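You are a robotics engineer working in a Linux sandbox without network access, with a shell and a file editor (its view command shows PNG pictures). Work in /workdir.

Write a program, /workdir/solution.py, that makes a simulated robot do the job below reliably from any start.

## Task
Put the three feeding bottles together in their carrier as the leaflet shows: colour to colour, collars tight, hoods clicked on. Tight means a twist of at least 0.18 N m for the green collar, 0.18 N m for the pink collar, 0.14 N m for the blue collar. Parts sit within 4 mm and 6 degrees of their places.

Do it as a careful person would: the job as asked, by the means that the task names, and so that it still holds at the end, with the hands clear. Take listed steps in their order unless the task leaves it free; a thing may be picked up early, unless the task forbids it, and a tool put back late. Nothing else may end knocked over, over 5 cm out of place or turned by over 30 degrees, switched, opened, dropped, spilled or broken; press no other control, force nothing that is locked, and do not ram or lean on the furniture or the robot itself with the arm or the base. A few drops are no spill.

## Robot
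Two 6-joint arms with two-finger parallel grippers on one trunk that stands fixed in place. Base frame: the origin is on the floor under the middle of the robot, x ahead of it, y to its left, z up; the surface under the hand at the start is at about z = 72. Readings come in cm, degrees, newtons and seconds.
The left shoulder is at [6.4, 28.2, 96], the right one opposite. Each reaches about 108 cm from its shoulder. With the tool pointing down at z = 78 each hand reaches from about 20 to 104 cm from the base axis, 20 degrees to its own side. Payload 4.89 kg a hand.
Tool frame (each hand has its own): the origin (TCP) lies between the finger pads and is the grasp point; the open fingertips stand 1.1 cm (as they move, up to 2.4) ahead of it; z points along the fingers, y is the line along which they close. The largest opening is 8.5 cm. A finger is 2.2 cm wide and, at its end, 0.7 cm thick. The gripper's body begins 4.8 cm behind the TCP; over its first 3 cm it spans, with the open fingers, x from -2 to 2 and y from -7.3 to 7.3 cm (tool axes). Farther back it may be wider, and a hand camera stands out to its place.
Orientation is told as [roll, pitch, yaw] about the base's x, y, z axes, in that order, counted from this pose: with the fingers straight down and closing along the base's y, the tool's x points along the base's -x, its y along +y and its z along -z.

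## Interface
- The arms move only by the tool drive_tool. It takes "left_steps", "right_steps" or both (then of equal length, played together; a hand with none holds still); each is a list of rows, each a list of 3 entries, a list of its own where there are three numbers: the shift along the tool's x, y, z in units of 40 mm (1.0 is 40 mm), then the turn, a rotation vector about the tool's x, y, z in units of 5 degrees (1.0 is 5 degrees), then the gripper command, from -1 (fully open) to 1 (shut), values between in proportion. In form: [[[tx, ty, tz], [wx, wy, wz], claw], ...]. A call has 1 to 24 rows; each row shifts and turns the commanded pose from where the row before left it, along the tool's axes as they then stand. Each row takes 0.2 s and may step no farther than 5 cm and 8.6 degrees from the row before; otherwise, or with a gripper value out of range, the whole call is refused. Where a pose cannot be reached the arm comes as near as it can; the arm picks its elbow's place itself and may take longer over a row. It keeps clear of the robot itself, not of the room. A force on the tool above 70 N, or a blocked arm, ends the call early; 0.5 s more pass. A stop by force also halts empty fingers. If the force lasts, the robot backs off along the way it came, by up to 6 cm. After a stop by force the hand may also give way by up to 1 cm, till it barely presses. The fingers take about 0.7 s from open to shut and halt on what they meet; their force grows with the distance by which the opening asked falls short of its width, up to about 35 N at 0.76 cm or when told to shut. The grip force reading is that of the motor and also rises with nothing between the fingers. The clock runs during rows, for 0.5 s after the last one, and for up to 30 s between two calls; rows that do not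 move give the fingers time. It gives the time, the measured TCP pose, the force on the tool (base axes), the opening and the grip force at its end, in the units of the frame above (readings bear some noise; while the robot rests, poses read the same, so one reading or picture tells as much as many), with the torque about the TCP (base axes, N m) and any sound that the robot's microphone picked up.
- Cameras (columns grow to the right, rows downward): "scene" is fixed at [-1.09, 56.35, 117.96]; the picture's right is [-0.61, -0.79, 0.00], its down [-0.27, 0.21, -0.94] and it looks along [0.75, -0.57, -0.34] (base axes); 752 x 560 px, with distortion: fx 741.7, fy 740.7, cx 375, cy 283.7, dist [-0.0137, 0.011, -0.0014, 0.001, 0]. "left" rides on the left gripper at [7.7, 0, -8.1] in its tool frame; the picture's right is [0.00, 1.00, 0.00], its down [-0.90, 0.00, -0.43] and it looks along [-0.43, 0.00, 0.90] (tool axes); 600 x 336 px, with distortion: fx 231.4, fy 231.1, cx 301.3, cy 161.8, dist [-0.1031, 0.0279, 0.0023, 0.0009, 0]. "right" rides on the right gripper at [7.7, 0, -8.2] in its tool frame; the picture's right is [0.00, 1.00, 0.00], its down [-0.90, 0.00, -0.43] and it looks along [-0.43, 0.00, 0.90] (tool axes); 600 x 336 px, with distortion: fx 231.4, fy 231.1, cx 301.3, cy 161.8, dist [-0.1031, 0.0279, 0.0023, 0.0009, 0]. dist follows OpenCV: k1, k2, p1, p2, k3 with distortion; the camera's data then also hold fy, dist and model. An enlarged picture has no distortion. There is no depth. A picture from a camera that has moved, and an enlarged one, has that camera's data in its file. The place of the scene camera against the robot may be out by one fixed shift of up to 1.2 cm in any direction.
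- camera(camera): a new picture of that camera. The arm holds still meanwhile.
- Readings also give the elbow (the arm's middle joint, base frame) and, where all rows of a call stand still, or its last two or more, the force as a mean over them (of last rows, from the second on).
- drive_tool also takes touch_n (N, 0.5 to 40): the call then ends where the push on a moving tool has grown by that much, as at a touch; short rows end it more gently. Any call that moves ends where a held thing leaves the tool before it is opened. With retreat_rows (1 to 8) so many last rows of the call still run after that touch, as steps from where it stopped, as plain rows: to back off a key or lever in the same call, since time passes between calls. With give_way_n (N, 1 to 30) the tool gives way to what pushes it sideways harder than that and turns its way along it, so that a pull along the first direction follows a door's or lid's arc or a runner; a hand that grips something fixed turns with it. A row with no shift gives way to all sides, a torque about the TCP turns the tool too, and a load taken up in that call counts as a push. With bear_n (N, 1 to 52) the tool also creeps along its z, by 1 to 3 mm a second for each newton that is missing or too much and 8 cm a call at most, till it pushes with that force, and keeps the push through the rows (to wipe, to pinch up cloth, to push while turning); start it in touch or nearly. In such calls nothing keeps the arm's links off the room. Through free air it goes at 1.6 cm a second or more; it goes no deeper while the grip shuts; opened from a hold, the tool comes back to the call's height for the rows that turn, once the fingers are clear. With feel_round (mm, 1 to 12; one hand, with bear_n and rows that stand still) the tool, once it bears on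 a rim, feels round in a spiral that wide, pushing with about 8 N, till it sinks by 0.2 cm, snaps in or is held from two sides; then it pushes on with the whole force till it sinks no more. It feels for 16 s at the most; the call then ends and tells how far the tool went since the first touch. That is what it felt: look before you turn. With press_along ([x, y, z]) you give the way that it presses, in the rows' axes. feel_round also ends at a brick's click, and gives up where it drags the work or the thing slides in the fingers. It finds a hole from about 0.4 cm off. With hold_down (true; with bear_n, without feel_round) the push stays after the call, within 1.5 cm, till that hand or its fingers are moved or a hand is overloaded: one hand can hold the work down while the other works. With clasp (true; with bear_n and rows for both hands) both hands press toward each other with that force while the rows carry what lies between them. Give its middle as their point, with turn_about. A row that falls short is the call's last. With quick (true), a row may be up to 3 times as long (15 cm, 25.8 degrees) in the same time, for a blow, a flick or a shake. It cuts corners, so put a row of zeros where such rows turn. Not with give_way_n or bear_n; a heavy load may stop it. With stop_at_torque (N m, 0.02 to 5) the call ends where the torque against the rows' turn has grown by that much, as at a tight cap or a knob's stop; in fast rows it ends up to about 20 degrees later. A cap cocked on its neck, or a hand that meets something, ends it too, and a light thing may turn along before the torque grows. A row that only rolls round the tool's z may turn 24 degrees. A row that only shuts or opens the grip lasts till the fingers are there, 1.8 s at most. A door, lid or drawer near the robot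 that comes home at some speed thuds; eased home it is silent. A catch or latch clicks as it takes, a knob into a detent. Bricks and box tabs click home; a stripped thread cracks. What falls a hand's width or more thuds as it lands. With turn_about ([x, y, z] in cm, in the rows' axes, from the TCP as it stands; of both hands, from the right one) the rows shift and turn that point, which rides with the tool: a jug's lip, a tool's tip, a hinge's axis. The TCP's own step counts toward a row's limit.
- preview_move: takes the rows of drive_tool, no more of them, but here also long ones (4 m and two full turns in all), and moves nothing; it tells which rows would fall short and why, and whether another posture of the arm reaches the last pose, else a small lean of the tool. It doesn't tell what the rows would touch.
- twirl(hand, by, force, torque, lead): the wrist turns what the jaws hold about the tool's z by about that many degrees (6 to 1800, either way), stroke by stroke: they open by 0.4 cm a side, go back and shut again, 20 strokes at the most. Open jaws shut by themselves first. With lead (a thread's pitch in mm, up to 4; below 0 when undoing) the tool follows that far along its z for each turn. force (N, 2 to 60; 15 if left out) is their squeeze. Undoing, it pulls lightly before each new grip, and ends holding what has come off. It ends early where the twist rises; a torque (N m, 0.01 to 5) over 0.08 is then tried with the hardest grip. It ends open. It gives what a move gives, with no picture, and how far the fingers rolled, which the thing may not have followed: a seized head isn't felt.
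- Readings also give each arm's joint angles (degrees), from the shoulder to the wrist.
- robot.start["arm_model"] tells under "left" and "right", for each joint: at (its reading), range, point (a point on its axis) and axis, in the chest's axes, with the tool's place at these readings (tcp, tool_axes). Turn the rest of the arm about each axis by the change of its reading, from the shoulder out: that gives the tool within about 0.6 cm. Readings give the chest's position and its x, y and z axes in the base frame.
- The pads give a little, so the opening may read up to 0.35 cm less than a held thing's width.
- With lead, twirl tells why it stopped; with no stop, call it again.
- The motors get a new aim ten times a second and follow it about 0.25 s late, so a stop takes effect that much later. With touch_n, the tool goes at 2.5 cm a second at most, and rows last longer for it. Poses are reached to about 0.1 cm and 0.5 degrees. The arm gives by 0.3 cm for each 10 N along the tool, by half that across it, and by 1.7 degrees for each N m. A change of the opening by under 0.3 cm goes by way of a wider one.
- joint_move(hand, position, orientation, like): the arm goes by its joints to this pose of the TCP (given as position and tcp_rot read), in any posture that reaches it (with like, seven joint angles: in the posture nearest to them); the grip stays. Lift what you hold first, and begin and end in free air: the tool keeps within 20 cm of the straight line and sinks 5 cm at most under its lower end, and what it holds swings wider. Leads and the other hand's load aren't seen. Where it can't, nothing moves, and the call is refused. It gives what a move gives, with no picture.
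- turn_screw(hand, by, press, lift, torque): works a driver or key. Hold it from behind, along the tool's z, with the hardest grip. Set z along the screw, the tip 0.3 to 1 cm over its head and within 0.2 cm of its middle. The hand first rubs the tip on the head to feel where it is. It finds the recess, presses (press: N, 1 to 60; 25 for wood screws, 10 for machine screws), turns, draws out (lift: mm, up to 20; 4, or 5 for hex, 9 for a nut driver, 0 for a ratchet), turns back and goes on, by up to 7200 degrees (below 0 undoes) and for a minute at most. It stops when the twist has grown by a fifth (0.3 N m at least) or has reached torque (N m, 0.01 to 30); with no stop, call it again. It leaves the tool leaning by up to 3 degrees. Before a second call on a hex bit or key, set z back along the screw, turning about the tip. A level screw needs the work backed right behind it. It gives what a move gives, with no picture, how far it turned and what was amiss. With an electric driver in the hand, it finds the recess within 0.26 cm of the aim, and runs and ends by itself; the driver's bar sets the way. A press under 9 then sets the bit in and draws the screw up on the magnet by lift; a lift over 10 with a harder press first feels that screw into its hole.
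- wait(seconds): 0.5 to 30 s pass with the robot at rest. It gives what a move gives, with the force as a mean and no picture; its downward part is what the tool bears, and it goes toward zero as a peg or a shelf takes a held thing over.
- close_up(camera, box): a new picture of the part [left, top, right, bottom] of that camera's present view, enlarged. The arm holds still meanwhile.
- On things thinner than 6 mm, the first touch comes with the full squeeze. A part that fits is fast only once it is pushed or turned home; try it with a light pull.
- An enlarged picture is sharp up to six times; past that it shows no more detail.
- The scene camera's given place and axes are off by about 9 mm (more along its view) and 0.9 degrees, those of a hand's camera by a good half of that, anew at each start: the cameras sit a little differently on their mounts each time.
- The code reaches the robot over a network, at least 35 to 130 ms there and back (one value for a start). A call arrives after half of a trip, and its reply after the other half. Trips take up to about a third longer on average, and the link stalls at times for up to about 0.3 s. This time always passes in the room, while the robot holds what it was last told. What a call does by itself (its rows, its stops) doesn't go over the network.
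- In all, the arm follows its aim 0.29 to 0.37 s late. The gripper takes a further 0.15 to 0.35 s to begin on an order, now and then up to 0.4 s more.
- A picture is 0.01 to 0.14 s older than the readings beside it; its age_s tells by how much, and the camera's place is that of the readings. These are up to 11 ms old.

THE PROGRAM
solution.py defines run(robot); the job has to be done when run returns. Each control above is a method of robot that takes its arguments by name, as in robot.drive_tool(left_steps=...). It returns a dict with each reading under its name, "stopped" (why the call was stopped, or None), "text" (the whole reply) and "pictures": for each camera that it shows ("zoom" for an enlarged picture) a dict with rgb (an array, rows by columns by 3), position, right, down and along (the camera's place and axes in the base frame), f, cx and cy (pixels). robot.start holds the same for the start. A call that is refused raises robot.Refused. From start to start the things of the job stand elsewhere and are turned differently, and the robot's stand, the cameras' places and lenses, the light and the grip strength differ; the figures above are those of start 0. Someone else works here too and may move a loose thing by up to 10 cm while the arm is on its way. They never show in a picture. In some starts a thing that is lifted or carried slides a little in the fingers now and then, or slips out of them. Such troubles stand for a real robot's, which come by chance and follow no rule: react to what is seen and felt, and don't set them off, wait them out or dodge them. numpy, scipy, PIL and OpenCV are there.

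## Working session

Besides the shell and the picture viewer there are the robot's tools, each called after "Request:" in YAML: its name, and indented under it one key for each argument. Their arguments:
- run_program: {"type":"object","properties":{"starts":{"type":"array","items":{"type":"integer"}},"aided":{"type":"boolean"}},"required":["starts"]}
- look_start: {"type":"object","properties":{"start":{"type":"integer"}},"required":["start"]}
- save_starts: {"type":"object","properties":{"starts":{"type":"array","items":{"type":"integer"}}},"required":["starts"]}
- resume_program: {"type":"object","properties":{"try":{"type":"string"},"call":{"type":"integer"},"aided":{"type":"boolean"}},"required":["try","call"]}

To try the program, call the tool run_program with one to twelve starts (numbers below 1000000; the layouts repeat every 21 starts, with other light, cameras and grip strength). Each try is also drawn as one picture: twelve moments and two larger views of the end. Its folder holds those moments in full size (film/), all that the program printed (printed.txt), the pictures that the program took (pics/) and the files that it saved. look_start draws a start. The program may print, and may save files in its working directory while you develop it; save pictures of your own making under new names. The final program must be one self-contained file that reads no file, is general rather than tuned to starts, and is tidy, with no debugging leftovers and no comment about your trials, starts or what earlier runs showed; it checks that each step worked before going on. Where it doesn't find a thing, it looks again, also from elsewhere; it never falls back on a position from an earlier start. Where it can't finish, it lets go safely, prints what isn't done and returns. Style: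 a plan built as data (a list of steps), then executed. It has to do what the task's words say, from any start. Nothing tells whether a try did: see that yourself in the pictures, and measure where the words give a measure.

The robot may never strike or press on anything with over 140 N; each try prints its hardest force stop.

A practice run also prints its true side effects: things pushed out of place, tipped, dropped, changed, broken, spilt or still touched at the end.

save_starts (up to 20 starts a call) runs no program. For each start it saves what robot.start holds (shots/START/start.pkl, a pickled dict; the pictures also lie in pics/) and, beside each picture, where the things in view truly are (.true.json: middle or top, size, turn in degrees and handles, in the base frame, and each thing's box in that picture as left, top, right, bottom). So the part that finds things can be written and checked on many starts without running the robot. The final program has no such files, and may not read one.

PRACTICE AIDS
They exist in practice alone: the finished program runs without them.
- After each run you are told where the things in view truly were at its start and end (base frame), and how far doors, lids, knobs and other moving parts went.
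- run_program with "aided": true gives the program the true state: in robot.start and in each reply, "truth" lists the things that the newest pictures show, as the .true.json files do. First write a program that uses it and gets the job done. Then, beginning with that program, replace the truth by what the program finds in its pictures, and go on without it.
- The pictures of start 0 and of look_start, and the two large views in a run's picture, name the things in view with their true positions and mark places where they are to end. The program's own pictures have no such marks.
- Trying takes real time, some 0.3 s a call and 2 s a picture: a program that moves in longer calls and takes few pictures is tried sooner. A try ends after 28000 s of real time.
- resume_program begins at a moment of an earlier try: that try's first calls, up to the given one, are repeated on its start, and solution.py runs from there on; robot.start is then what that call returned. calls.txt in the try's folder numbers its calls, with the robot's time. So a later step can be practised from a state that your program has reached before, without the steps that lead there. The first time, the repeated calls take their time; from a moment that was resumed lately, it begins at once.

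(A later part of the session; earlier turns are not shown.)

```bash
cd /workdir && cat src/i_job.py
```

```text
# ---------------------------------------------------------------- the job

@dataclass(frozen=True)
class Seat:
    """Where a kind of part goes: what it is centred on, how high its foot ends over the cup's floor, how far
    over that it first meets anything, the push in newtons that takes it home, and the sound that it then makes."""
    on: str
    height: float
    entry: float
    push: float
    sound: str = ""


SEATS = {"bottle": Seat("cup", 0.0, 3.2, 8), "tube": Seat("bottle", 3.7, 1.0, 5), "teat": Seat("tube", 11.45, 0.9, 6),
         "collar": Seat("bottle", 10.7, 1.1, 8), "hood": Seat("collar", 11.3, 0.9, 25, "snap")}
OWN_COLOURS = {"tube": "white", "teat": "amber"}
TIGHT = {"green": 0.18, "pink": 0.18, "blue": 0.14}
TWIST_MARGIN = 0.22
# A collar goes down by PITCH a turn, and takes between these many degrees to be tight.
PITCH, LEAST_TURN, MOST_TURN = 0.3, 500, 1200

# Places for the cameras as (eye, target, yaw). They are given from the middle cup and for the left hand.
OVER_TABLE = [((-22, 40, 38), (-8, 36, 0), 0), ((3, 42, 36), (0, 36, 0), 0),
              ((3, 14, 38), (-2, 14, 0), 0), ((-22, 12, 38), (-8, 14, 0), 0)]
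NEAR_CARRIER = [((-3, 12, 25), (-3, 0, 0), -90), ((-22, 0, 24), (-2, 0, 0), 0),
                ((-4, 0, 26), (-3, 0, 0), 0), ((-6, -9, 25), (-2, 0, 0), 70)]
OVER_BACK = [((2, 54, 35), (32, 46, 0), 0), ((14, 46, 35), (38, 42, 0), 0), ((6, 30, 37), (34, 38, 0), 0)]
ELSEWHERE = [(0, 0, 0), (8, -9, -4), (-5, 9, -2), (4, 16, 2)]
# Where parts are looked for, from the board's middle: round the board, and at the back of the table on the left.
AROUND, BACK = np.array([(-26, -66), (34, 66)]), np.array([(14, 0), (60, 66)])


def colour_of(kind, place):
    return OWN_COLOURS.get(kind, place)


def misfit(part, seat):
    """How far a part is seen off its seat; over 1 is more than an error of sight."""
    return max(apart(part.middle, seat.middle) / 0.45, part.tilt / 7) if part.name == seat.name else np.inf


class Job:
    """The steps of the job. Each checks its own result and raises Trouble if that is not as it should be."""

    def __init__(self, robot):
        self.world = World()
        self.rig = Rig(robot, self.world)
        self.fast, self.turned = set(), Counter()
        self.surveyed = self.just_surveyed = self.cleared = False
        self.blocked, self.tried, self.insertions = None, [], 0

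    # ------------------------------------------------------------ looking

    def tour(self, arm, places, offset=(0, 0, 0)):
        """Takes the camera to each of the places in turn."""
        mirror = np.array([1, SIDE[arm.name], 1])
        for eye, target, yaw in places:
            origin = self.world.carrier.pose.at
            self.rig.view_from(arm, origin + np.add(eye, offset) * mirror, origin + target * mirror, yaw * mirror[1])
            yield

    def seek_carrier(self):
        """Looks for the carrier from high over the table, with one camera and from one place after another."""
        world, rig = self.world, self.rig
        world.carrier, world.fixed = None, [block("unknown", (25, -80, world.table), (115, 80, 99))]
        for (x, y), arm in product(((52, 4), (66, -6), (40, 20), (75, 25)), rig.arms):
            eye = np.array([x, y * SIDE[arm.name], 115.0])
            rig.view_from(arm, eye, eye + [12, 0, -42], 0)
            world.carrier = find_carrier([rig.look(arm)], world.table)
            if world.carrier:
                return
        raise Trouble("the carrier is not to be seen")

    def calibrate(self):
        """Measures the carrier and the cameras' mounts together. Gives the whole pictures taken on the way."""
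        world, rig = self.world, self.rig
        behind = world.carrier.pose.at[0] + 18
        world.fixed = [block("unknown", (20, -70, world.table), (100, 70, 83)),
                       block("unknown", (behind, -70, world.table), (behind + 20, 70, 98.5))]
        views, zooms = [], []
        for arm in rig.arms:
            for i, _ in enumerate(self.tour(arm, OVER_TABLE + NEAR_CARRIER)):
                views.append(rig.look(arm))
                zooms += [rig.look(arm, (dot.foot + 2 * cup.middle) / 3, 5)
                          for dot, cup in zip(world.carrier.dots, world.carrier.cups.values()) if i > 1]
        mounts = [arm.mount for arm in rig.arms]
        carrier, score = fit_carrier(world.carrier, zooms, (2, 1.2, 0.7, 0.4, 0.25, 0.2), mounts=mounts, table=world.table)
        if score < 0.35:
            for arm in rig.arms:
                arm.mount = Mount()
            raise Trouble("the cameras could not be calibrated on the carrier")
        for view in views:
            view.update()
        world.carrier, world.table = carrier, carrier.pose.at[2] - Carrier.RISE
        return views

    def set_up(self):
        """Finds the carrier, calibrates the cameras on it and finds everything else."""
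        world = self.world
        self.seek_carrier()
        views = self.calibrate()
        world.board = find_board(views, world.carrier)
        world.fixed = [world.board, *find_pegs(views, world.board), find_leaflet(views, world.carrier)]
        self.find_parts([view for view in views if view.eye[2] > world.table + 32])
        self.surveyed = not self.missing()

    def seat(self, kind, place):
        return Part(kind, colour_of(kind, place), self.world.carrier.cups[place].foot + SEATS[kind].height * UP)

    def missing(self):
        """The kinds and colours of the parts that are neither in their places, nor held, nor known to lie about."""
        wanted = Counter((kind, colour_of(kind, place)) for kind, place in product(SEATS, COLOURS))
        known = [*self.world.loose, *self.world.mounted.values(), *(arm.load for arm in self.rig.arms if arm.load)]
        return list((wanted - Counter((part.kind, part.colour) for part in known)).elements())

    def find_missing(self, views, area, least=0.28):
        """Notes the missing parts that the views show in the area. One that needs no click may be in its place."""
        world = self.world
        seats = {(kind, place): self.seat(kind, place)
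                 for place in COLOURS for kind in [*SEATS][len(world.stack(place)) - 1:][:1]}
        for part in detect(self.missing(), views, world, seats.values(), area, least) if self.missing() else ():
            taken = {key: seat for key, seat in seats.items() if misfit(part, seat) < 0.65 and not SEATS[part.kind].sound}
            world.mounted.update(taken)
            if not taken:
                world.loose.append(part)

    def find_parts(self, views):
        """Finds the loose parts. A part on top of a stack becomes one of them if it shows somewhere else."""
        world = self.world
        world.loose = []
        tops = {(part.kind, place): part for place in COLOURS for part in world.stack(place)[1:][-1:]}
        doubtful = {key: part for key, part in tops.items()
                    if key not in self.fast and not evident(part, views, world.things())}
        world.mounted = {key: part for key, part in world.mounted.items() if key not in doubtful}
        self.find_missing(views, AROUND)
        for key, part in doubtful.items():
            world.loose = [other for other in world.loose if other.name != part.name or apart(other.middle, part.middle) > 1]
            if (part.kind, part.colour) in self.missing():
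                world.mounted[key] = part

    def survey(self):
        """Finds the carrier and the loose parts anew. While any is missing, it looks at the back of the table,
        then takes a fainter match, and then looks from elsewhere."""
        world = self.world
        for offset, faint in zip(ELSEWHERE, (0.23, 0.23, 0.18, 0.18)):
            views = [self.rig.look(arm) for arm in self.rig.arms for _ in self.tour(arm, OVER_TABLE, offset)]
            old = world.carrier
            new, score = fit_carrier(old, views, (1.5, 0.8, 0.4), world.mounted.values())
            if score < 0.35:
                new = fit_carrier(find_carrier(views, world.table) or old, views, (1.5, 0.8, 0.4))[0]
            world.carrier = new
            world.mounted = {key: new.pose.carried(old.pose.relative(part)) for key, part in world.mounted.items()}
            self.find_parts(views)
            for arm in self.rig.arms:
                if self.missing():
                    far_views = [self.rig.look(arm) for _ in self.tour(arm, OVER_BACK, offset)]
                    self.find_missing(far_views, BACK * [1, SIDE[arm.name]])
            self.find_missing(views, AROUND, faint)
            if not self.missing():
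                break
        self.surveyed = self.just_surveyed = True

    def check_around(self, arm, point, radius):
        """Makes sure that no loose part near the point has been moved."""
        near = [part for part in self.world.loose if apart(part.middle[:2], point[:2]) < radius]
        if near and not self.just_surveyed:
            view, things = self.rig.look(arm), self.world.things()
            for part in near:
                if Edges(part, view, 0.5, neighbours(part, things)).share > 0.7 and filled(part, [view], things) < 0.12:
                    raise Changed(f"the {part.name} has been moved")

    def sight_loose(self, part, views):
        """Measures a loose part afresh."""
        world = self.world
        seen = fit_loose(part, views, world, world.things(), (1.0, 0.5, 0.25), lean=6)
        world.loose[world.loose.index(part)] = seen
        if not evident(seen, views[-1:], world.things()):
            world.ruled_out.append(part.middle)
            raise Changed(f"the {part.name} is not where it was")
        return seen

    def sight_standing(self, part, views):
        """Measures afresh where a cup, or a part in its place, stands. One level view does not tell how far off it is."""
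        sight = unit(part.middle - views[0].eye)
        kept = [UP, sight] if len(views) == 1 and abs(sight[2]) < 0.5 else [UP]
        seen = fit(part, views, (0.8, 0.4, 0.2), self.world.things(), 0,
                   lambda each: [(direction, each.foot, direction @ part.foot, 0.002) for direction in kept])
        if seen.score < 0.25 or apart(seen.foot, part.foot) > 0.6 and not self.just_surveyed:
            raise Changed(f"the {part.name} in the carrier is not where it was")
        return seen

    def sight_load(self, arm):
        """Measures, with both cameras, how the part sits between the fingers. Tells by how much that has changed."""
        side = arm.pose.axes[:, 1]
        guess = replace(arm.pose.carried(arm.load), pinch=side * np.sqrt(max(1 - arm.gap / arm.grip.width, 0)))
        views = [self.rig.look(each, guess.middle, guess.size + 1, at_load=True) for each in self.rig.arms]

        def centred(part):
            return [(side, part.at(height), side @ arm.pose.at, 0.01) for height in (arm.grip.low, arm.grip.high)]

        def searched(degrees):
            turned = guess.moved(shift=-guess.middle).moved(turn(side, degrees), guess.middle)
            return fit(turned, views, (2.0, 1.0, 0.5, 0.3, 0.15), self.world.things(), 15, centred)

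        fits = [fit(guess, views, (0.5, 0.3, 0.15), self.world.things(), 4, centred), searched(0)]
        if max(part.score for part in fits) < 0.42:
            fits += map(searched, range(30, 360, 30))
        seen = max(fits, key=lambda part: part.score)
        if seen.score < 0.25:
            raise Trouble(f"the {guess.name} cannot be made out between the fingers")
        arm.load = arm.pose.relative(replace(seen, pinch=arm.load.pinch))
        return max(apart(seen.at(height), guess.at(height)) for height in (0, seen.solid.height))

    def inspect(self, seat):
        """Measures, with both cameras, a part that should be on its seat."""
        views = [self.rig.look(arm, seat.middle, seat.size + 1) for arm in self.rig.arms]
        fits = [fit(seat, views, reaches, self.world.things(), lean)
                for reaches, lean in (((0.4, 0.2), 2), ((1.0, 0.5, 0.25), 5))]
        return max(fits, key=lambda part: part.score)

    # ------------------------------------------------------------ handling

    def close_on(self, grasp, way_out):
        """Takes the open fingers the last of the way, feeling for anything in it, and shuts them."""
        arm = grasp.arm
        arm.way_out = way_out
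        if self.rig.shift(arm, grasp.pose, step=0.5, touch_n=6):
            raise Changed(f"the fingers met something at the {grasp.part.name}")
        self.rig.settle(arm, grasp.pose)
        self.shut(grasp)

    def shut(self, grasp):
        self.rig.drive(grasp.arm, [grasp.grip.tight])
        if not grasp.grip.agrees(grasp.arm.gap):
            raise Changed(f"the fingers missed the {grasp.part.name}")

    def let_go(self, arm):
        """Opens the fingers and draws them back."""
        arm.load = None
        self.rig.drive(arm, [arm.grip.wide])
        self.rig.shift(arm, arm.aim.backed(arm.way_out), step=1.0, rest=2)
        arm.way_out = 0.0

    def take(self, grasp):
        """Picks up a part, which is measured twice on the way to it."""
        rig, arm, views = self.rig, grasp.arm, []
        self.tried.append(grasp)
        arm.grip = grasp.grip
        rig.travel(arm, grasp.pose.backed(grasp.depth + HOVER), grasp.grip.wide)
        self.check_around(arm, grasp.part.middle, 20)
        for _ in range(2):
            views.append(rig.look(arm, grasp.part.middle, grasp.part.size + 1))
            before, grasp = grasp, replace(grasp, part=self.sight_loose(grasp.part, views))
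            if apart(grasp.pose.at, before.pose.at) > 0.7 or grasp.cost(self.world) == np.inf:
                raise Trouble(f"the {grasp.part.name} needs another grasp")
            arm.aim = arm.pose
            if rig.shift(arm, grasp.pose.backed(grasp.depth), rest=2):
                raise Changed(f"the {arm.name} hand met something")
        self.just_surveyed = False
        self.close_on(grasp, grasp.depth)
        self.world.loose.remove(grasp.part)
        arm.load, self.insertions = grasp.pose.relative(grasp.part), 0
        rig.shift(arm, arm.aim.shifted(LIFT * UP), step=0.8)
        arm.way_out = 0.0

    def set_aside(self, arm):
        """Puts the load down on a free spot."""
        world, rig = self.world, self.rig
        goals = (plan_seating(world, arm, arm.grip, arm.load, spot)[1] for spot in free_spots(world, arm.load))
        goal = next(filter(None, goals), None)
        if goal is None:
            raise Changed(f"there is no place to put the {arm.load.name} down")
        rig.travel(arm, goal.shifted(LIFT * UP))
        beyond = 0.0 if world.perched(goal.carried(arm.load)) else 0.8
        rig.shift(arm, goal.shifted(-beyond * UP), step=0.3, touch_n=3)
        world.loose.append(arm.pose.carried(arm.load))
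        arm.way_out, self.surveyed = depth(arm.load) + 3, False
        self.let_go(arm)

    def empty_hands(self):
        for arm in self.rig.arms:
            if arm.load:
                self.set_aside(arm)

    def make_room(self, point):
        """Moves the loose part next to the point to a free spot."""
        near = [part for part in self.world.loose if apart(part.middle[:2], point[:2]) < 20]
        for part in sorted(near, key=lambda part: apart(part.middle[:2], point[:2])):
            if grasp := plan_grasp(self.world, self.rig.arms, [part], list(free_spots(self.world, part)), self.tried):
                self.take(grasp)
                return self.set_aside(grasp.arm)

    def gets_hemmed_in(self, part):
        """Whether the part will be hard to get at once all that may go in before it stands in the carrier."""
        if min(apart(part.middle[:2], cup.foot[:2]) for cup in self.world.carrier.cups.values()) > 14:
            return False
        kinds, place = [*SEATS][:[*SEATS].index(part.kind) + 1], part.colour if part.colour in COLOURS else COLOURS[1]
        later = copy(self.world)
        later.loose = [part]
        later.mounted = {key: self.seat(*key) for key in product(kinds, COLOURS) if key != (part.kind, place)}
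        grasp = plan_grasp(later, self.rig.arms, [part], [self.seat(part.kind, place)])
        return grasp is None or grasp.cost(later) > 1

    def lower(self, arm, goal, seat):
        """Lowers the load until it bears, and feels for the way in if that is too soon. Tells whether it is home."""
        rig, rule, earlier = self.rig, SEATS[seat.kind], len(self.rig.heard)

        def home():
            if rule.sound:
                return rule.sound in rig.heard[earlier:]
            return arm.pose.carried(arm.load).foot[2] < seat.foot[2] + arm.grip.drop + 0.3

        entry = goal.shifted((rule.entry + arm.grip.drop + 0.6) * UP)
        if rig.shift(arm, entry, step=0.5, touch_n=5):
            return False
        rig.settle(arm, entry)
        rig.shift(arm, goal.shifted(-(0.4 + rule.push / 25) * UP), step=0.2, touch_n=rule.push)
        if not home():
            rig.feel_in(arm, 1.4 * rule.push)
        return home()

    def insert(self, arm, seat, place):
        """Puts the load on the seat, which is first measured afresh, as is the load."""
        world, rig = self.world, self.rig
        self.insertions += 1
        goal = plan_seating(world, arm, arm.grip, arm.load, seat)[1]
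        if goal is None or self.insertions > 3:
            self.set_aside(arm)
            raise Trouble(f"the {seat.name} does not go in as it was held")
        base = world.mounted.get((SEATS[seat.kind].on, place), world.carrier.cups[place])
        top = max(part.at(part.solid.height)[2] for part in world.stack(place))
        over = (top + 1.0 - seat.foot[2]) * UP
        rig.travel(arm, plan_lookout(rig, arm, goal.shifted(over + UP), base))
        views = [rig.look(arm, base.middle, base.size + 1)]
        rig.shift(arm, goal.shifted(over + UP))
        poses = [goal, goal.shifted(over + UP), goal.backed(depth(arm.load) + 3)]
        watch = plan_watch(rig, arm, poses, np.r_[seat.foot[:2], top + 1.5])
        if watch is None:
            raise Trouble(f"there is no place to watch the {seat.name} from")
        rig.travel(rig.other(arm), watch, OPEN, alone=False)
        views.append(rig.look(rig.other(arm), base.middle, base.size + 1))
        seat.foot[:2] = self.sight_standing(base, views).foot[:2]
        for _ in range(3):
            change = self.sight_load(arm)
            if angle_between(goal.axes @ arm.load.axis, UP) > 25:
                raise Trouble(f"the {seat.name} is turned in the fingers")
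            goal = seating(goal, arm.load, seat)
            rig.shift(arm, goal.shifted(over))
            if change < 0.3:
                break
        rig.settle(arm, goal.shifted(over), 0.15)
        self.just_surveyed = False
        if not self.lower(arm, goal, seat):
            rig.shift(arm, goal.shifted(over), step=1.0)
            raise Trouble(f"the {seat.name} stopped short of its place")
        arm.way_out = depth(arm.load) + 3
        world.mounted[seat.kind, place] = seat
        self.let_go(arm)

    def stroke(self, turner, start, angle, torque):
        """Turns the collar clockwise by the angle at most. Tells by how much, and whether the torque was reached."""
        def turned(degrees):
            return start.turned(turn(UP, -degrees), start.at).shifted(-degrees / 360 * PITCH * UP)

        poses = [turned(degrees) for degrees in np.linspace(0, angle, angle // 6 + 1)[1:]]
        if self.rig.drive(turner, poses, stop_at_torque=0.13):
            done = bearing(start.axes[:, 0] @ turn(UP, bearing(turner.pose.axes[:, 0])))
            for degrees in np.arange(done, angle + 2, 2):
                self.rig.drive(turner, [turned(degrees)] * 4)
                if turner.moment[2] >= torque:
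                    return degrees, True
        return angle, False

    def screw_down(self, twist, angle, place):
        """Turns the collar, stroke by stroke, until it is tight. If it binds early, it is eased back once."""
        rig, turner, start, eased = self.rig, twist.arm, twist.pose, False
        for _ in range(MOST_TURN // angle):
            degrees, bound = self.stroke(turner, start, angle, TIGHT[place] + TWIST_MARGIN)
            if bound and (eased or self.turned[place] > LEAST_TURN):
                return True
            if bound:
                eased = True
                rig.shift(turner, start)
            else:
                self.turned[place] += degrees
                rig.drive(turner, [TWIST.wide - 0.3, *glide(turner.name, turner.aim, start), start])
                rig.settle(turner, start, 0.15)
                self.shut(twist)
        return False

    # ------------------------------------------------------------ the steps

    def clear_space(self):
        """Moves away, while they can still be reached, the parts that the bottles would hem in."""
        self.empty_hands()
        for part in list(filter(self.gets_hemmed_in, self.world.loose)):
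            self.make_room(part.middle)
        self.cleared, self.tried = True, []

    def put(self, kind, place):
        world, seat = self.world, self.seat(kind, place)
        if not self.holder(kind, place):
            self.empty_hands()
            in_place = [part for part in world.loose if part.distance(seat.surface()).min() < 0.3]
            parts = [part for part in in_place or world.loose if part.name == seat.name]
            if not in_place + parts:
                raise Lost(f"the {seat.name} is not to be found")
            grasp = plan_grasp(world, self.rig.arms, parts, [seat], self.tried)
            if grasp is None:
                raise Blocked(f"there is no way to bring the {seat.name} to its place", (in_place + parts)[0].middle)
            self.take(grasp)
        arm = self.holder(kind, place)
        self.insert(arm, seat, place)
        if SEATS[kind].sound:
            self.fast.add((kind, place))
        else:
            seen = self.inspect(seat)
            if seen.score < 0.2 or misfit(seen, seat) > 1:
                del world.mounted[kind, place]
                raise Changed(f"the {seat.name} is not in its place")
        self.tried = []
        self.rig.park(self.rig.other(arm))

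    def tighten(self, kind, place):
        world, rig = self.world, self.rig
        self.empty_hands()
        plan = plan_tightening(rig, world.mounted["bottle", place], world.mounted[kind, place], self.tried)
        if plan is None:
            raise Blocked(f"there is no way to hold the {place} bottle", world.mounted[kind, place].middle)
        hold, twist, angle = plan
        holder, turner = hold.arm, twist.arm
        holder.grip, turner.grip = HOLD, TWIST
        self.tried.append(hold)
        rig.travel(holder, hold.pose.backed(hold.depth + 2), HOLD.wide - 0.3)
        self.check_around(holder, hold.pose.backed(10).at, 25)
        hold = replace(hold, part=self.sight_standing(hold.part, [rig.look(holder, hold.part.middle, 7)]))
        rig.settle(holder, hold.pose.backed(hold.depth), 0.1)
        self.close_on(hold, hold.depth + 2)
        rig.travel(turner, twist.pose.backed(7), TWIST.wide, alone=False)
        twist = replace(twist, part=self.sight_standing(twist.part, [rig.look(turner, twist.part.middle, 4)]))
        rig.settle(turner, twist.pose.backed(4), 0.1)
        self.just_surveyed = False
        self.close_on(twist, 10.0)
        tight = self.screw_down(twist, angle, place)
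        torque = turner.moment[2]
        self.let_go(turner)
        self.let_go(holder)
        if not tight:
            del world.mounted[kind, place], self.turned[place]
            raise Changed(f"the {place} collar does not take the thread")
        seat = world.mounted[kind, place] = twist.part.moved(shift=-2 * PITCH * UP)
        if self.turned[place] <= LEAST_TURN and self.inspect(seat).middle[2] > seat.middle[2] + PITCH:
            world.mounted[kind, place] = twist.part
            raise Trouble(f"the {place} collar binds before it is down")
        print(f"The {place} collar is tight at {torque:.2f} N m.")
        self.fast.add((kind, place))
        self.tried = []
        rig.park(holder)

    # ------------------------------------------------------------ between the steps

    def has(self, step):
        if step.action is Job.clear_space:
            return self.cleared
        return step.part in (self.fast if step.action is Job.tighten else self.world.mounted)

    def holder(self, kind, place):
        """The arm that holds the part for that place, or None."""
        return next((arm for arm in self.rig.arms if arm.load and arm.load.name == self.seat(kind, place).name), None)

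    def note(self, trouble):
        """Notes what a trouble calls for before the next step."""
        for arm in self.rig.arms:
            arm.aim = arm.pose
        self.surveyed &= not isinstance(trouble, Changed)
        self.blocked = trouble.point if isinstance(trouble, Blocked) else None

    def get_clear(self):
        """Takes the hands off whatever a step that failed has left them at."""
        for arm in sorted(self.rig.arms, key=lambda arm: -arm.pose.at[2]):
            if arm.way_out and not arm.load:
                self.let_go(arm)
            if self.world.room(arm.hull(arm.pose)) < 0.3:
                self.rig.shift(arm, arm.aim.shifted(2 * LIFT * UP), step=0.5, touch_n=15)

    def get_ready(self):
        """Gets the hands clear, finds what is not known, and makes room where there was none."""
        if self.world.board is None:
            self.set_up()
        self.get_clear()
        if self.blocked is not None:
            point, self.blocked = self.blocked, None
            self.make_room(point)
        if not self.surveyed:
            self.survey()

    def clear_off(self):
        self.get_clear()
        self.empty_hands()
        for arm in self.rig.arms:
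            self.rig.park(arm)
```

```bash
cd /workdir && cat src/b_shapes.py src/f_find.py
```

```text
# ---------------------------------------------------------------- shapes

class Solid:
    """A solid of revolution, given by its half section (radius, height), drawn anticlockwise."""
    CELL, MARGIN = 0.025, 1.5

    def __init__(self, section, creases=()):
        self.section = np.array(section, float)
        self.creases = creases
        self.radius, self.height = self.section.max(axis=0)
        self.sides = np.roll(self.section, -1, axis=0) - self.section
        self.normals = unit(self.sides[:, ::-1] * [1, -1])
        size = np.ceil([(self.height + 2 * self.MARGIN) / self.CELL, (self.radius + self.MARGIN) / self.CELL])
        inside = np.zeros(size.astype(int), np.uint8)
        corners = np.round((self.section + [0, self.MARGIN]) / self.CELL * 16).astype(np.int32)
        cv2.fillPoly(inside, [corners], 1, shift=4)
        self.field = self.CELL * (ndimage.distance_transform_edt(1 - inside) - ndimage.distance_transform_edt(inside))
        self.outlines = {}

    def distance(self, r, z):
        """Signed distance from the surface."""
        rows, columns = self.field.shape
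        i, j = (z + self.MARGIN) / self.CELL + 0.5, r / self.CELL + 0.5
        i_in, j_in = np.clip(i, 0, rows - 1), np.minimum(j, columns - 1)
        return self.field[i_in.astype(int), j_in.astype(int)] + self.CELL * np.hypot(i - i_in, j - j_in)

    def outline(self, eye_r, eye_z):
        """The edges seen from (eye_r, 0, eye_z): points, tangents, surface normals, and whether
        each lies against the background."""
        step = 0.01 * np.hypot(eye_r, eye_z)
        key = (round(np.degrees(np.arctan2(eye_r, eye_z))), round(np.log(step) * 30))
        if key not in self.outlines:
            self.outlines[key] = self._trace(np.array([eye_r, 0.0, eye_z]))
        return self.outlines[key]

    def _trace(self, eye, spacing=0.3):
        def lift(rz, t):
            return np.stack(np.broadcast_arrays(rz[..., 0] * np.cos(t), rz[..., 0] * np.sin(t), rz[..., 1]), -1)

        found = []
        for i, (corner, side, normal) in enumerate(zip(self.section, self.sides, self.normals)):
            before = self.normals[i - 1]
            if corner[0] > 0:
                t = np.linspace(0, 2 * np.pi, int(2 * np.pi * corner[0] / spacing) + 4, endpoint=False)
                points = lift(corner, t)
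                faces = [np.sum(lift(n, t) * (eye - points), -1) > 0 for n in (before, normal)]
                convex = before[0] * normal[1] - before[1] * normal[0] > 0
                keep = (faces[0] ^ faces[1]) & convex | faces[0] & faces[1] & (i in self.creases)
                tangents = np.stack([-np.sin(t), np.cos(t), 0 * t], -1)
                found.append((points[keep], tangents[keep], lift(unit(before + normal), t)[keep]))
            if normal[0] > 0.05 and eye[0] > 1e-3:
                count = max(1, round(np.linalg.norm(side) / spacing))
                rz = corner + side * (np.arange(count)[:, None] + 0.5) / count
                cosine = (rz[:, 0] - normal[1] * (eye[2] - rz[:, 1]) / normal[0]) / eye[0]
                rz, t = rz[np.abs(cosine) < 1], np.arccos(cosine[np.abs(cosine) < 1])
                found += [(lift(rz, s), lift(unit(side), s), lift(normal, s)) for s in (t, -t)]
        points, tangents, normals = (np.concatenate(column) for column in zip(*found))
        rays = unit(eye - points)
        normals = unit(np.cross(rays, tangents) * np.sum(np.cross(rays, tangents) * normals, -1, keepdims=True))
        steps = np.arange(0.15, np.hypot(self.height, 2 * self.radius), 0.1)[:, None, None]

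        def meets(path):
            return (self.distance(np.hypot(path[..., 0], path[..., 1]), path[..., 2]) < 0).any(axis=0)

        outside = points + 0.06 * normals
        seen = ~meets(outside + steps * rays)
        free = ~meets(outside - (steps - 0.15) * rays)
        return points[seen], tangents[seen], normals[seen], free[seen]


SOLIDS = {
    "bottle": Solid([(0, 0), (2.4, 0), (2.6, 0.2), (2.6, 8.6), (2.3, 9.2), (1.8, 9.7), (1.82, 11.2), (1.47, 11.2),
                     (1.47, 3.3), (0, 3.3)], creases=(6, 7)),
    "tube": Solid([(0, 0), (0.34, 0), (0.34, 6.8), (1.02, 6.8), (1.3, 7.2), (1.3, 7.5), (1.8, 7.5), (1.8, 7.8),
                   (0.85, 7.8), (0.85, 8.55), (0.7, 8.7), (0, 8.7)], creases=(6, 7, 8, 10)),
    "teat": Solid([(0, 1.2), (0.85, 1.2), (0.85, 0), (1.8, 0), (1.8, 0.3), (1.26, 0.3), (1.26, 1.27), (1.08, 1.92),
                   (0.66, 2.35), (0.5, 2.9), (0.58, 3.5), (0.45, 4.0), (0, 4.0)], creases=(2, 4)),
    "collar": Solid([(1.95, 0), (2.52, 0), (2.52, 1.2), (2.2, 1.2), (2.2, 1.85), (2.08, 2.0), (1.35, 2.0), (1.35, 1.6),
                     (1.9, 1.6)], creases=(0, 6)),
    "hood": Solid([(2.28, 0), (2.54, 0), (2.52, 1.0), (2.3, 3.7), (1.85, 4.75), (1.5, 5.0), (0, 5.0), (0, 4.7),
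                   (1.7, 4.6), (2.1, 3.6)]),
    "cup": Solid([(0, 0), (3.13, 0), (3.13, 3.2), (2.88, 3.2), (2.68, 3.0), (2.68, 0.05), (0, 0.05)], creases=(2, 4)),
    "peg": Solid([(0, 0), (1.7, 0), (1.7, 0.4), (1.1, 0.4), (1.1, 4.5), (0.42, 4.5), (0.42, 0.1), (0, 0.1)], creases=(4, 5)),
}

# Weights on log red, green and blue that make a thing of each colour stand out from its surroundings.
TINTS = {"green": (-0.8, 1.3, -0.5), "pink": (0.7, -1.4, 0.7), "blue": (-0.9, 0.0, 0.9), "amber": (0.8, 0.0, -0.8),
         "slate": (-0.9, 0.0, 0.8), "paper": (-0.7, 0.0, 1.0)}


@dataclass(eq=False)
class Part:
    """A solid with the middle of its foot at foot and its axis pointing from foot to head. The fingers
    may press it narrower along pinch, by the square of that vector's length."""
    kind: str
    colour: str
    foot: np.ndarray
    axis: np.ndarray = field(default_factory=UP.copy)
    score: float = 0.0
    pinch: np.ndarray = field(default_factory=lambda: np.zeros(3))

    @property
    def solid(self):
        return SOLIDS[self.kind]

    @property
    def middle(self):
        return self.at(self.solid.height / 2)

    @property
    def size(self):
        return np.hypot(self.solid.radius, self.solid.height / 2)

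    @property
    def tilt(self):
        return angle_between(self.axis, UP)

    @property
    def name(self):
        return f"{self.colour} {self.kind}"

    def at(self, height):
        return self.foot + height * self.axis

    def moved(self, rotation=np.eye(3), shift=0.0):
        return replace(self, foot=rotation @ self.foot + shift, axis=rotation @ self.axis)

    def distance(self, points):
        offset = points - self.foot
        z = offset @ self.axis
        return self.solid.distance(np.sqrt(np.maximum(np.einsum("...i,...i", offset, offset) - z * z, 0)), z)

    def outline(self, eye):
        """Edge points seen from eye, their outward normals, and whether each lies against the background."""
        z = (eye - self.foot) @ self.axis
        side = eye - self.at(z)
        r = np.linalg.norm(side)
        towards = side / r if r > 1e-6 else across(self.axis)[0]
        frame = np.array([towards, np.cross(self.axis, towards), self.axis])
        points, _, normals, free = self.solid.outline(r, z)
        return self.foot + points @ frame @ (np.eye(3) - np.outer(self.pinch, self.pinch)), normals @ frame, free

    def hides(self, points, eye):
        """Which of the points this part hides from eye."""
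        rays = unit(eye - points)
        along = np.sum((self.middle - points) * rays, -1)
        size = self.size
        near = (np.linalg.norm(points + along[:, None] * rays - self.middle, axis=-1) < size) & (along > -size)
        hidden = np.zeros(len(points), bool)
        if near.any():
            steps = np.maximum(along[near] + np.arange(-size, size, 0.2)[:, None], 0.3)
            hidden[near] = (self.distance(points[near] + steps[..., None] * rays[near]) < 0.05).any(axis=0)
        return hidden

    def surface(self, spacing=0.6):
        """Points spread over the outside."""
        first, second = across(self.axis)
        rings = []
        for corner, side in zip(self.solid.section, self.solid.sides):
            for r, z in corner + side * np.arange(0, 1, spacing / np.linalg.norm(side))[:, None]:
                t = np.linspace(0, 2 * np.pi, int(2 * np.pi * r / spacing) + 1, endpoint=False)[:, None]
                rings.append(self.at(z) + r * (np.cos(t) * first + np.sin(t) * second))
        return np.concatenate(rings)


@dataclass
class Dot:
    """One of the oval colour marks on the carrier."""
    colour: str
    foot: np.ndarray
    frame: np.ndarray
    kind = "dot"
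    HALF_AXES = np.array([0.93, 1.5, 0.0])

    def outline(self, eye):
        circle = np.array([heading(degrees) for degrees in range(0, 360, 8)])
        points = self.foot + circle * self.HALF_AXES @ self.frame.T
        outward = circle * self.HALF_AXES[[1, 0, 2]] @ self.frame.T
        normals = np.cross(np.cross(UP, outward), eye - points)
        return points, unit(normals), np.ones(len(points), bool)


@dataclass(eq=False)
class Slab:
    """A box that lies below its face; the face's middle and normal are the origin and z of pose."""
    kind: str
    colour: str
    pose: Pose
    extent: np.ndarray

    @property
    def middle(self):
        return self.pose.place([0, 0, -self.extent[2] / 2])

    @property
    def size(self):
        return np.linalg.norm(self.extent) / 2

    def distance(self, points):
        excess = np.abs((points - self.middle) @ self.pose.axes) - self.extent / 2
        return np.linalg.norm(np.maximum(excess, 0), axis=-1) + np.minimum(excess.max(axis=-1), 0)

    def surface(self):
        """Points along the rims of the face and the back."""
        shares = np.array(list(product(np.linspace(-0.5, 0.5, 9), np.linspace(-0.5, 0.5, 9), (0, -1))))
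        return self.pose.place(shares[np.abs(shares[:, :2]).max(axis=1) == 0.5] * self.extent)

    def outline(self, eye, spacing=1.0):
        points, tangents = [], []
        for out, sign in product((0, 1), (1, -1)):
            outward, along = sign * np.eye(3)[out], np.eye(3)[1 - out]
            flank_seen = self.pose.local(eye) @ outward > self.extent[out] / 2
            for t in np.arange(2 - self.extent[1 - out] / 2, self.extent[1 - out] / 2 - 2, spacing):
                points.append((outward / 2 - UP * flank_seen) * self.extent + t * along)
                tangents.append(np.cross(UP, outward))
        points = self.pose.place(points)
        normals = np.cross(np.array(tangents) @ self.pose.axes.T, eye - points)
        return points, unit(normals), np.ones(len(points), bool)


def block(kind, low, high):
    """A box along the base's axes."""
    low, high = np.array(low, float), np.array(high, float)
    return Slab(kind, "grey", Pose(np.r_[(low + high)[:2] / 2, high[2]], np.eye(3)), high - low)


@dataclass(eq=False)
class Carrier:
    """The origin of pose is on the floor of the middle cup and its x points away from the colour marks.
    colours run against its y."""
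    pose: Pose
    colours: tuple
    PITCH, MARKS, RISE = 8.2, 4.5, 1.6

    def __post_init__(self):
        places = {colour: self.PITCH * (1 - i) for i, colour in enumerate(self.colours)}
        self.cups = {colour: Part("cup", "grey", self.pose.place([0, y, 0])) for colour, y in places.items()}
        self.dots = [Dot(colour, self.pose.place([-self.MARKS, y, 0.04]), self.pose.axes) for colour, y in places.items()]
        self.plate = Slab("plate", "white", Pose(self.pose.place([-0.6, 0, 0]), self.pose.axes), np.array([10.3, 27, 0.6]))

    def things(self):
        return [self.plate, *self.cups.values()]


# ---------------------------------------------------------------- finding the fixtures

def level_grid(low, high, z, cell):
    x, y = np.meshgrid(np.arange(low[0], high[0], cell), np.arange(low[1], high[1], cell), indexing="ij")
    return np.stack([x, y, np.full_like(x, z)], -1)


def peaks(score, count, width):
    """The indices of the highest local maxima."""
    found = np.argwhere(score == ndimage.maximum_filter(score, width))
    return [tuple(index) for index in found[np.argsort(-score[tuple(found.T)])[:count]]]


def spot_carrier(view, table):
    """Where the carrier may stand, by the rows of three colour marks in the picture."""
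    grid = level_grid((20, -60), (105, 60), table + Carrier.RISE, 0.3)
    colours, seen = view.sample(grid), view.shows(grid)
    marks = {}
    for colour in COLOURS:
        tint = colours @ np.array(TINTS[colour], np.float32)
        contrast = cv2.GaussianBlur(tint, None, 1.5) - cv2.morphologyEx(tint, cv2.MORPH_OPEN, np.ones((11, 11)))
        contrast = np.where(seen, cv2.GaussianBlur(contrast, None, 1.5), 0)
        marks[colour] = [grid[index] for index in peaks(contrast, 15, 9) if contrast[index] > 0.15]
    for order in permutations(COLOURS):
        for first, middle, last in product(*(marks[colour] for colour in order)):
            if abs(apart(first, last) - 2 * Carrier.PITCH) < 1.3 and apart(middle, (first + last) / 2) < 0.7:
                axes = turn(UP, bearing(first - last) - 90)
                yield Carrier(Pose((first + middle + last) / 3 + Carrier.MARKS * axes[:, 0], axes), order)


def fit_carrier(carrier, views, reaches, others=(), mounts=(), table=None):
    """The carrier moved to lie on its edges in the views, and how well it does. The mounts given are
    calibrated along with it; its height then follows the pictures too, starting from the table's."""
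    score = 0.0
    for reach in reaches:
        cups = list(carrier.cups.values())
        features = carrier.dots + (cups if reach < 0.6 else [])
        edges = [Edges(feature, view, reach, [thing for thing in (*cups, *others) if thing is not feature])
                 for view in views for feature in features if view.shows(feature.foot[None])[0]]
        edges, slopes = [e for e in edges if e.count > 8], []
        if not edges:
            return carrier, 0.0
        for e in edges:
            camera = -np.c_[e.normals @ e.view.axes, np.cross(e.points - e.view.eye, e.normals) @ e.view.axes]
            slopes.append(np.column_stack([e.normals, np.cross(e.points - carrier.pose.at, e.normals) @ UP]
                                          + [camera * (mount is e.view.mount) for mount in mounts]))
        tolerances = np.r_[50, 50, 0.3 if mounts else 1e-3, 5, [0.5, 0.5, 0.5, 0.01, 0.01, 0.01] * len(mounts)]
        wrong = np.concatenate([[0, 0, carrier.pose.at[2] - table - Carrier.RISE if mounts else 0, 0]]
                               + [np.r_[mount.shift, mount.turn] for mount in mounts])
        change, score = best_change(edges, slopes, tolerances, np.diag(tolerances ** -2.0), -wrong / tolerances ** 2,
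                                    search=False, widths=(6, 4, 2, 1) if reach > 0.4 else (2, 1.5, 1))
        axes = turn(UP, np.degrees(change[3])) @ carrier.pose.axes
        carrier = replace(carrier, pose=Pose(carrier.pose.at + change[:3], axes))
        for mount, step in zip(mounts, change[4:].reshape(-1, 6)):
            mount.shift, mount.turn = mount.shift + step[:3], mount.turn + step[3:]
        for view in views:
            view.update()
    return carrier, score


def find_carrier(views, table):
    """The carrier as the clearest of the views shows it, or None. In doubt, its marks face the robot."""
    found = [fit_carrier(guess, [view], (1.0, 0.6)) for view in views for guess in spot_carrier(view, table)
             if view.shows(np.array([cup.middle for cup in guess.cups.values()])).all()]
    carrier, score = max(found, key=lambda each: each[1] + 0.05 * each[0].pose.axes[0, 0], default=(None, 0))
    return carrier if score > 0.45 else None


def fit_slab(slab, views, reaches):
    """The slab slid and turned on the table to lie on its edges in the views, and how well it does."""
    for reach in reaches:
        edges = [e for e in (Edges(slab, view, reach) for view in views) if e.count > 4]
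        if not edges:
            return slab, 0.0
        slopes = [np.c_[e.normals[:, :2], np.cross(e.points - slab.pose.at, e.normals) @ UP] for e in edges]
        change, score = best_change(edges, slopes, np.array([0.5, 0.5, 0.015]) * reach, np.zeros((3, 3)))
        pose = slab.pose.turned(turn(UP, np.degrees(change[2])), slab.pose.at).shifted([*change[:2], 0])
        slab = replace(slab, pose=pose)
    return slab, score


def find_pegs(views, board):
    """The three pegs, at whichever end of the board they show."""
    ends = [[Part("peg", "grey", board.pose.place([-9 * end, y * end, 0])) for y in (17, 24.5, 32)] for end in (1, -1)]
    return max(ends, key=lambda pegs: sum(fit(peg, views, (0.5,), lean=0).score for peg in pegs))


def find_board(views, carrier):
    """The draining board that the carrier stands on. Its grey tells the cameras' colour cast."""
    guess = Slab("board", "slate", Pose(carrier.pose.place([-6.0, 0, -0.6]), carrier.pose.axes), np.array([30.0, 74.0, 1.0]))
    board = fit_slab(guess, views, (8, 3, 1.5, 0.8))[0]
    patch = board.pose.place(level_grid((-14, -36), (14, 36), 0, 1.5).reshape(1, -1, 3))
    for mount in {view.mount for view in views}:
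        samples = [view.sample(patch)[view.shows(patch)] for view in views if view.mount is mount]
        mount.grey = np.median(np.concatenate(samples), axis=0)
    return board


def find_leaflet(views, carrier):
    """The leaflet, which leans back behind the carrier, with its stand."""
    leaning, extent = carrier.pose.axes @ turn([0, 1, 0], -63.2), np.array([29.7, 42.0, 0.2])
    guesses = [Slab("leaflet", "paper", Pose(carrier.pose.place([x, y, 13.25 - Carrier.RISE]), leaning), extent)
               for x, y in product((19, 27), (-24, -12, 0, 12, 24))]
    face = max((fit_slab(guess, views, (10, 5, 2.5, 1.2)) for guess in guesses), key=lambda each: each[1])[0]
    return replace(face, extent=face.extent + [0, 0, 17])
```

```bash
cd /workdir && cat src/g_detect.py; cat dev/drop.py; cat dev/stress.sh; cat dev/lay.txt | head -30
```

```text
# ---------------------------------------------------------------- finding the parts

# The tilts, in degrees from upright, at which each kind of part can rest on a level surface.
RESTS = {"bottle": (0, 90), "hood": (0, 94, 180), "collar": (0, 90, 180), "teat": (0, 108, 180), "tube": (0, 79, 180)}


class ColourVolume:
    """How much each place over the table looks like each colour, on average over the views."""
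    CELL = 0.5

    def __init__(self, views, low, high, colours, known):
        self.low = np.array(low, float)
        steps = [np.arange(a, b, self.CELL).astype(np.float32) for a, b in zip(low, high)]
        self.points = np.stack(np.meshgrid(*steps, indexing="ij"), -1)
        sums = {colour: np.zeros((2, *self.points.shape[:3]), np.float32) for colour in colours}
        for view in views:
            rows, columns, seen = map(np.array, zip(*map(view.locate, self.points)))
            for colour, (total, count) in sums.items():
                mask, telling = view.coloured(colour)
                for thing in known:
                    if colour == "white" and thing.kind in ("leaflet", "plate", "cup"):
                        telling = telling & ~view.area(thing.surface())
                counts = seen & telling[rows, columns]
                total += mask[rows, columns] * counts
                count += counts
        self.shares = {colour: total / np.maximum(count + 0.3, min(len(views), 3))
                       for colour, (total, count) in sums.items()}
        for thing in known:
            self.remove(thing)

    def remove(self, thing):
        """Takes out what a known thing accounts for."""
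        first, last = (np.maximum((thing.middle + sign * (thing.size + 1) - self.low) / self.CELL, 0).astype(int)
                       for sign in (-1, 1))
        box = tuple(slice(a, b + 1) for a, b in zip(first, last))
        for layer, points in enumerate(self.points[box]):
            taken = thing.distance(points) < (0.2 if thing.kind in GROUND else 0.6)
            for share in self.shares.values():
                share[box][layer][taken] = 0

    def guesses(self, kind, colour, world, count, perched=False):
        """The poses in which a part would best be filled with its colour: a few at each of that many
        places. They rest on the ground or, if perched, are at any height and tilt."""
        share = self.shares[colour]
        if perched:
            middles, tilts, step = self.points[ndimage.maximum_filter(share > 0.5, 3)], range(0, 181, 30), 30
        else:
            middles, tilts, step = self.points[ndimage.maximum_filter(share.max(axis=2) > 0.5, 7), 0], RESTS[kind], 15
        found, ground = [], world.ground(middles)
        for tilt in tilts if len(middles) else ():
            for direction in range(0, 360, step if 0 < tilt < 180 else 360):
                axis = turn(heading(direction), tilt) @ UP
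                part = Part(kind, colour, -axis * SOLIDS[kind].height / 2, axis)
                points = part.surface(0.8)
                if not perched:
                    middles[:, 2] = ground - points[:, 2].min()
                points = points[np.linspace(0, len(points) - 1, 40).astype(int)] * [0.85, 0.85, 1]
                index = np.rint((middles[:, None] + points - self.low) / self.CELL).astype(int)
                fill = share.ravel()[np.ravel_multi_index(index.T, share.shape, mode="clip")].mean(axis=0)
                for _ in range(count):
                    best = np.argmax(fill)
                    found.append(replace(part, foot=part.foot + middles[best], score=fill[best] + 0.1 * (tilt == 0)))
                    fill[np.linalg.norm(middles - middles[best], axis=1) < 2.5] = 0
        places = []
        for part in sorted(found, key=lambda part: -part.score):
            place = next((place for place in places if apart(place[0].middle, part.middle) < part.size + 0.5), None)
            if place is None:
                places.append([part])
            elif len(place) < 4 and all(part.axis @ other.axis < 0.75 for other in place):
                place.append(part)
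        return [part for place in places[:count] for part in place if part.score > max(0.3, 0.6 * place[0].score)]


def filled(part, views, things):
    """How much of what the views show of the part has its colour."""
    points, others = part.surface(0.8), neighbours(part, things)
    points = part.at((points - part.foot) @ part.axis[:, None]) * 0.2 + points * 0.8
    shares = []
    for view in views:
        rows, columns, seen = view.locate(points)
        for other in others:
            seen[seen] = ~other.hides(points[seen], view.eye)
        shares.append(view.coloured(part.colour)[0][rows[seen], columns[seen]])
    shares = np.concatenate(shares)
    return shares.mean() if len(shares) else 0.0


def evident(part, views, things):
    """Whether the views show the part there, by its colour or by its edges."""
    return filled(part, views, things) > 0.3 or fit(part, views, (0.2,), things, lean=0).score > 0.35


def fit_loose(guess, views, world, things, reaches=(1.2, 0.7, 0.4), lean=14):
    """A loose part fitted to the views, and scored by its edges and its colour. A guess that rests on
    the ground stays on it."""
    def resting(part):
        point = world.lowest(part)
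        return [(UP, point, world.ground(point), 0.1)]

    things, prior = neighbours(guess, things), None if world.perched(guess) else resting
    part = fit(guess, views, reaches, things, lean, prior)
    points, upright = part.surface(), UP * np.sign(part.axis[2])
    if prior and abs(part.axis[2]) > 0.97 and np.ptp(world.ground(points[points[:, 2] < points[:, 2].min() + 1.5])) == 0:
        standing = replace(part, foot=part.middle - upright * part.solid.height / 2, axis=upright)
        part = fit(standing, views, reaches[-2:], things, 0, prior)
    return replace(part, score=part.score * filled(part, views, things))


def detect(wanted, views, world, seats, area, least):
    """Finds the wanted (kind, colour) pairs that are in the area, whose corners are given from the board's middle.
    Large kinds come first; of each, first those that plainly rest on the ground, then, down to the least score,
    those that may be perched on something, such as on one of the seats."""
    corners, top = world.board.pose.at[:2] + area, max(part.middle[2] + 7 for part in seats)
    volume = ColourVolume(views, [*corners.min(axis=0), world.table + 0.25], [*corners.max(axis=0), top],
                          {colour for _, colour in wanted}, world.things())
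    found, missing = [], Counter(wanted)

    def merit(part):
        """An upright part looks much like an inverted one that is sunk in the ground."""
        inverted = (part.tilt > 135) * (0.03 + 0.4 * max(-world.rise(part), 0) if 180 in RESTS[part.kind] else 0.3)
        return part.score * (1 - inverted - 0.15 * world.perched(part))

    for kinds, perched in product((("bottle",), ("hood", "collar"), ("teat", "tube")), (False, True)):
        guesses = []
        for (kind, colour), count in missing.items():
            if kind in kinds and count:
                guesses += volume.guesses(kind, colour, world, 1 + 2 * count)
                if perched:
                    guesses += volume.guesses(kind, colour, world, 1 + count, perched)
                    guesses += [replace(seat, colour=colour) for seat in seats if seat.kind == kind]
        fits = [fit_loose(guess, views, world, world.things() + found) for guess in guesses]
        for part in sorted(fits, key=merit, reverse=True):
            surface, known = part.surface(), world.loose + found
            lenient = perched and all(apart(point, part.middle) > 2 for point in world.ruled_out)
            if (missing[part.kind, part.colour] and merit(part) > (least if lenient else 0.42)
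                    and all(apart(other.middle, part.middle) > 2.8 for other in known)
                    and all(thing.distance(surface).min() > -0.45 for thing in known + list(world.mounted.values()))):
                missing[part.kind, part.colour] -= 1
                found.append(part)
                volume.remove(part)
    return found




# ---- practice only: lets a carried part go at random moments, to exercise the recovery
DROPS=3; _drive=Rig.drive; DR={'left':DROPS,'rng':None}
def drive(s,arm,aims,preview=False,**o):
    if DR['rng'] is None and s.world.board is not None: DR['rng']=np.random.default_rng(int(s.world.board.pose.at[0]*1e5+SEED)); DR['next']=DR['rng'].integers(1,RATE)
    if arm.load and DR['left'] and not o and all(isinstance(a,Pose) for a in aims):
        if DR['next']<len(aims):
            k=DR['next']; DR['next']=DR['rng'].integers(RATE//4,RATE); DR['left']-=1; load=arm.load; ask=arm.asked
            log(f'DROP #{SPY.n}',load.name,r2(aims[k].carried(load).middle),round(aims[k].carried(load).tilt),__import__('sys')._getframe(1).f_code.co_name)
            if k and _drive(s,arm,aims[:k],preview): return True
            arm.load=None; arm.asked=arm.gap+.9; _drive(s,arm,aims[k:k+5]); _drive(s,arm,[arm.aim,ask])
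            raise Changed(f'the {load.name} has left the fingers')
        DR['next']-=len(aims)
    return _drive(s,arm,aims,preview,**o)
Rig.drive=drive; SEED=1; RATE=420
wrap(Job,'find_missing',lambda r,v,a,l=.28:f'{a[0]} {l} missing {JOB.missing()}' if JOB.missing() or a[0][0]>0 else None)
#!/bin/bash
# stress.sh tag from to [opts]
export OMP_NUM_THREADS=1; tag=$1; a=$2; b=$3; shift 3
seq $a $b | xargs -P2 -I{} sh -c "timeout 1200 python /workdir/dev/sim.py $* {} > /tmp/st/${tag}_{}.txt 2>&1"
== 0 16 [63.21, 30.32, 101.94] [64.38, -23.7, 104.13] [0.0, 0.0, 0.0] [ -1.09  56.35 117.96]
   green feeding  [82.6, 19.9, 78.6] [5.2, 5.2, 11.2] 83.0  [73.0, 84.2]
   pink feeding b [55.8, 9.8, 78.6] [5.2, 5.2, 11.2] -91.0  [73.0, 84.2]
   blue feeding b [54.2, 2.5, 78.6] [5.2, 5.2, 11.2] -173.0  [73.0, 84.2]
   bottle carrier [73.9, -3.0, 74.9] [27.0, 10.3, 3.8] -90.0  [73.0, 76.8]
   green collar   [63.7, -1.7, 74.0] [5.1, 5.1, 2.0] -62.0  [73.0, 75.0]
   pink collar    [52.3, -33.3, 73.7] [5.1, 5.1, 2.0] -177.0 TILT 16 [72.0, 75.4]
   blue collar    [68.7, -25.0, 74.0] [5.1, 5.1, 2.0] 150.0  [73.0, 75.0]
   green hood     [79.7, -31.0, 75.5] [5.1, 5.1, 5.0] -24.0  [73.0, 78.0]
   pink hood      [59.8, -44.6, 74.5] [5.1, 5.1, 5.0] 59.0  [72.0, 77.0]
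   blue hood      [77.2, -22.6, 75.5] [5.1, 5.1, 5.0] -29.0  [73.0, 78.0]
   teat           [66.7, 25.9, 75.0] [3.6, 3.6, 4.0] -141.0  [73.0, 77.0]
   teat           [50.3, -23.6, 74.0] [3.6, 3.6, 4.0] -12.0  [72.0, 76.0]
   teat           [54.8, 17.5, 75.0] [3.6, 3.6, 4.0] 16.0  [73.0, 77.0]
   vent tube      [52.2, 24.6, 76.3] [3.6, 3.6, 8.7] -26.0  [72.0, 80.7]
   vent tube      [77.4, 36.1, 76.3] [3.6, 3.6, 8.7] 42.0  [72.0, 80.7]
   vent tube      [73.9, 17.5, 74.2] [3.6, 3.6, 8.7] -30.0 TILT 79 [70.8, 77.5]
== 1 16 [58.15, 20.62, 106.03] [63.94, -35.35, 104.12] [0.0, 0.0, 0.0] [ 14.93  74.45 113.26]
   grey draining  [63.5, -3.0, 74.7] [74.0, 30.0, 5.5] -90.0  [72.0, 77.5]
   green feeding  [76.8, 22.3, 78.6] [5.2, 5.2, 11.2] -108.0  [73.0, 84.2]
   pink feeding b [61.5, 37.1, 77.6] [5.2, 5.2, 11.2] 124.0  [72.0, 83.2]
   blue feeding b [65.4, 15.0, 78.6] [5.2, 5.2, 11.2] 76.0  [73.0, 84.2]
   green collar   [65.2, -43.0, 73.0] [5.1, 5.1, 2.0] 98.0  [72.0, 74.0]
   pink collar    [72.4, -21.3, 74.0] [5.1, 5.1, 2.0] -178.0  [73.0, 75.0]
   blue collar    [48.6, -5.0, 74.0] [5.1, 5.1, 2.0] -75.0  [73.0, 75.0]
   green hood     [75.5, -30.7, 75.5] [5.1, 5.1, 5.0] 57.0  [73.0, 78.0]
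   pink hood      [72.4, -42.7, 75.0] [5.1, 5.1, 5.0] -88.0 TILT 12 [72.0, 78.0]
   blue hood      [57.1, -36.0, 75.5] [5.1, 5.1, 5.0] -21.0  [73.0, 78.0]
   teat           [70.0, 23.6, 75.0] [3.6, 3.6, 4.0] 88.0  [73.0, 77.0]
   teat           [46.4, 16.7, 74.5] [3.6, 3.6, 4.0] 133.0 TILT 17 [71.8, 77.2]
```

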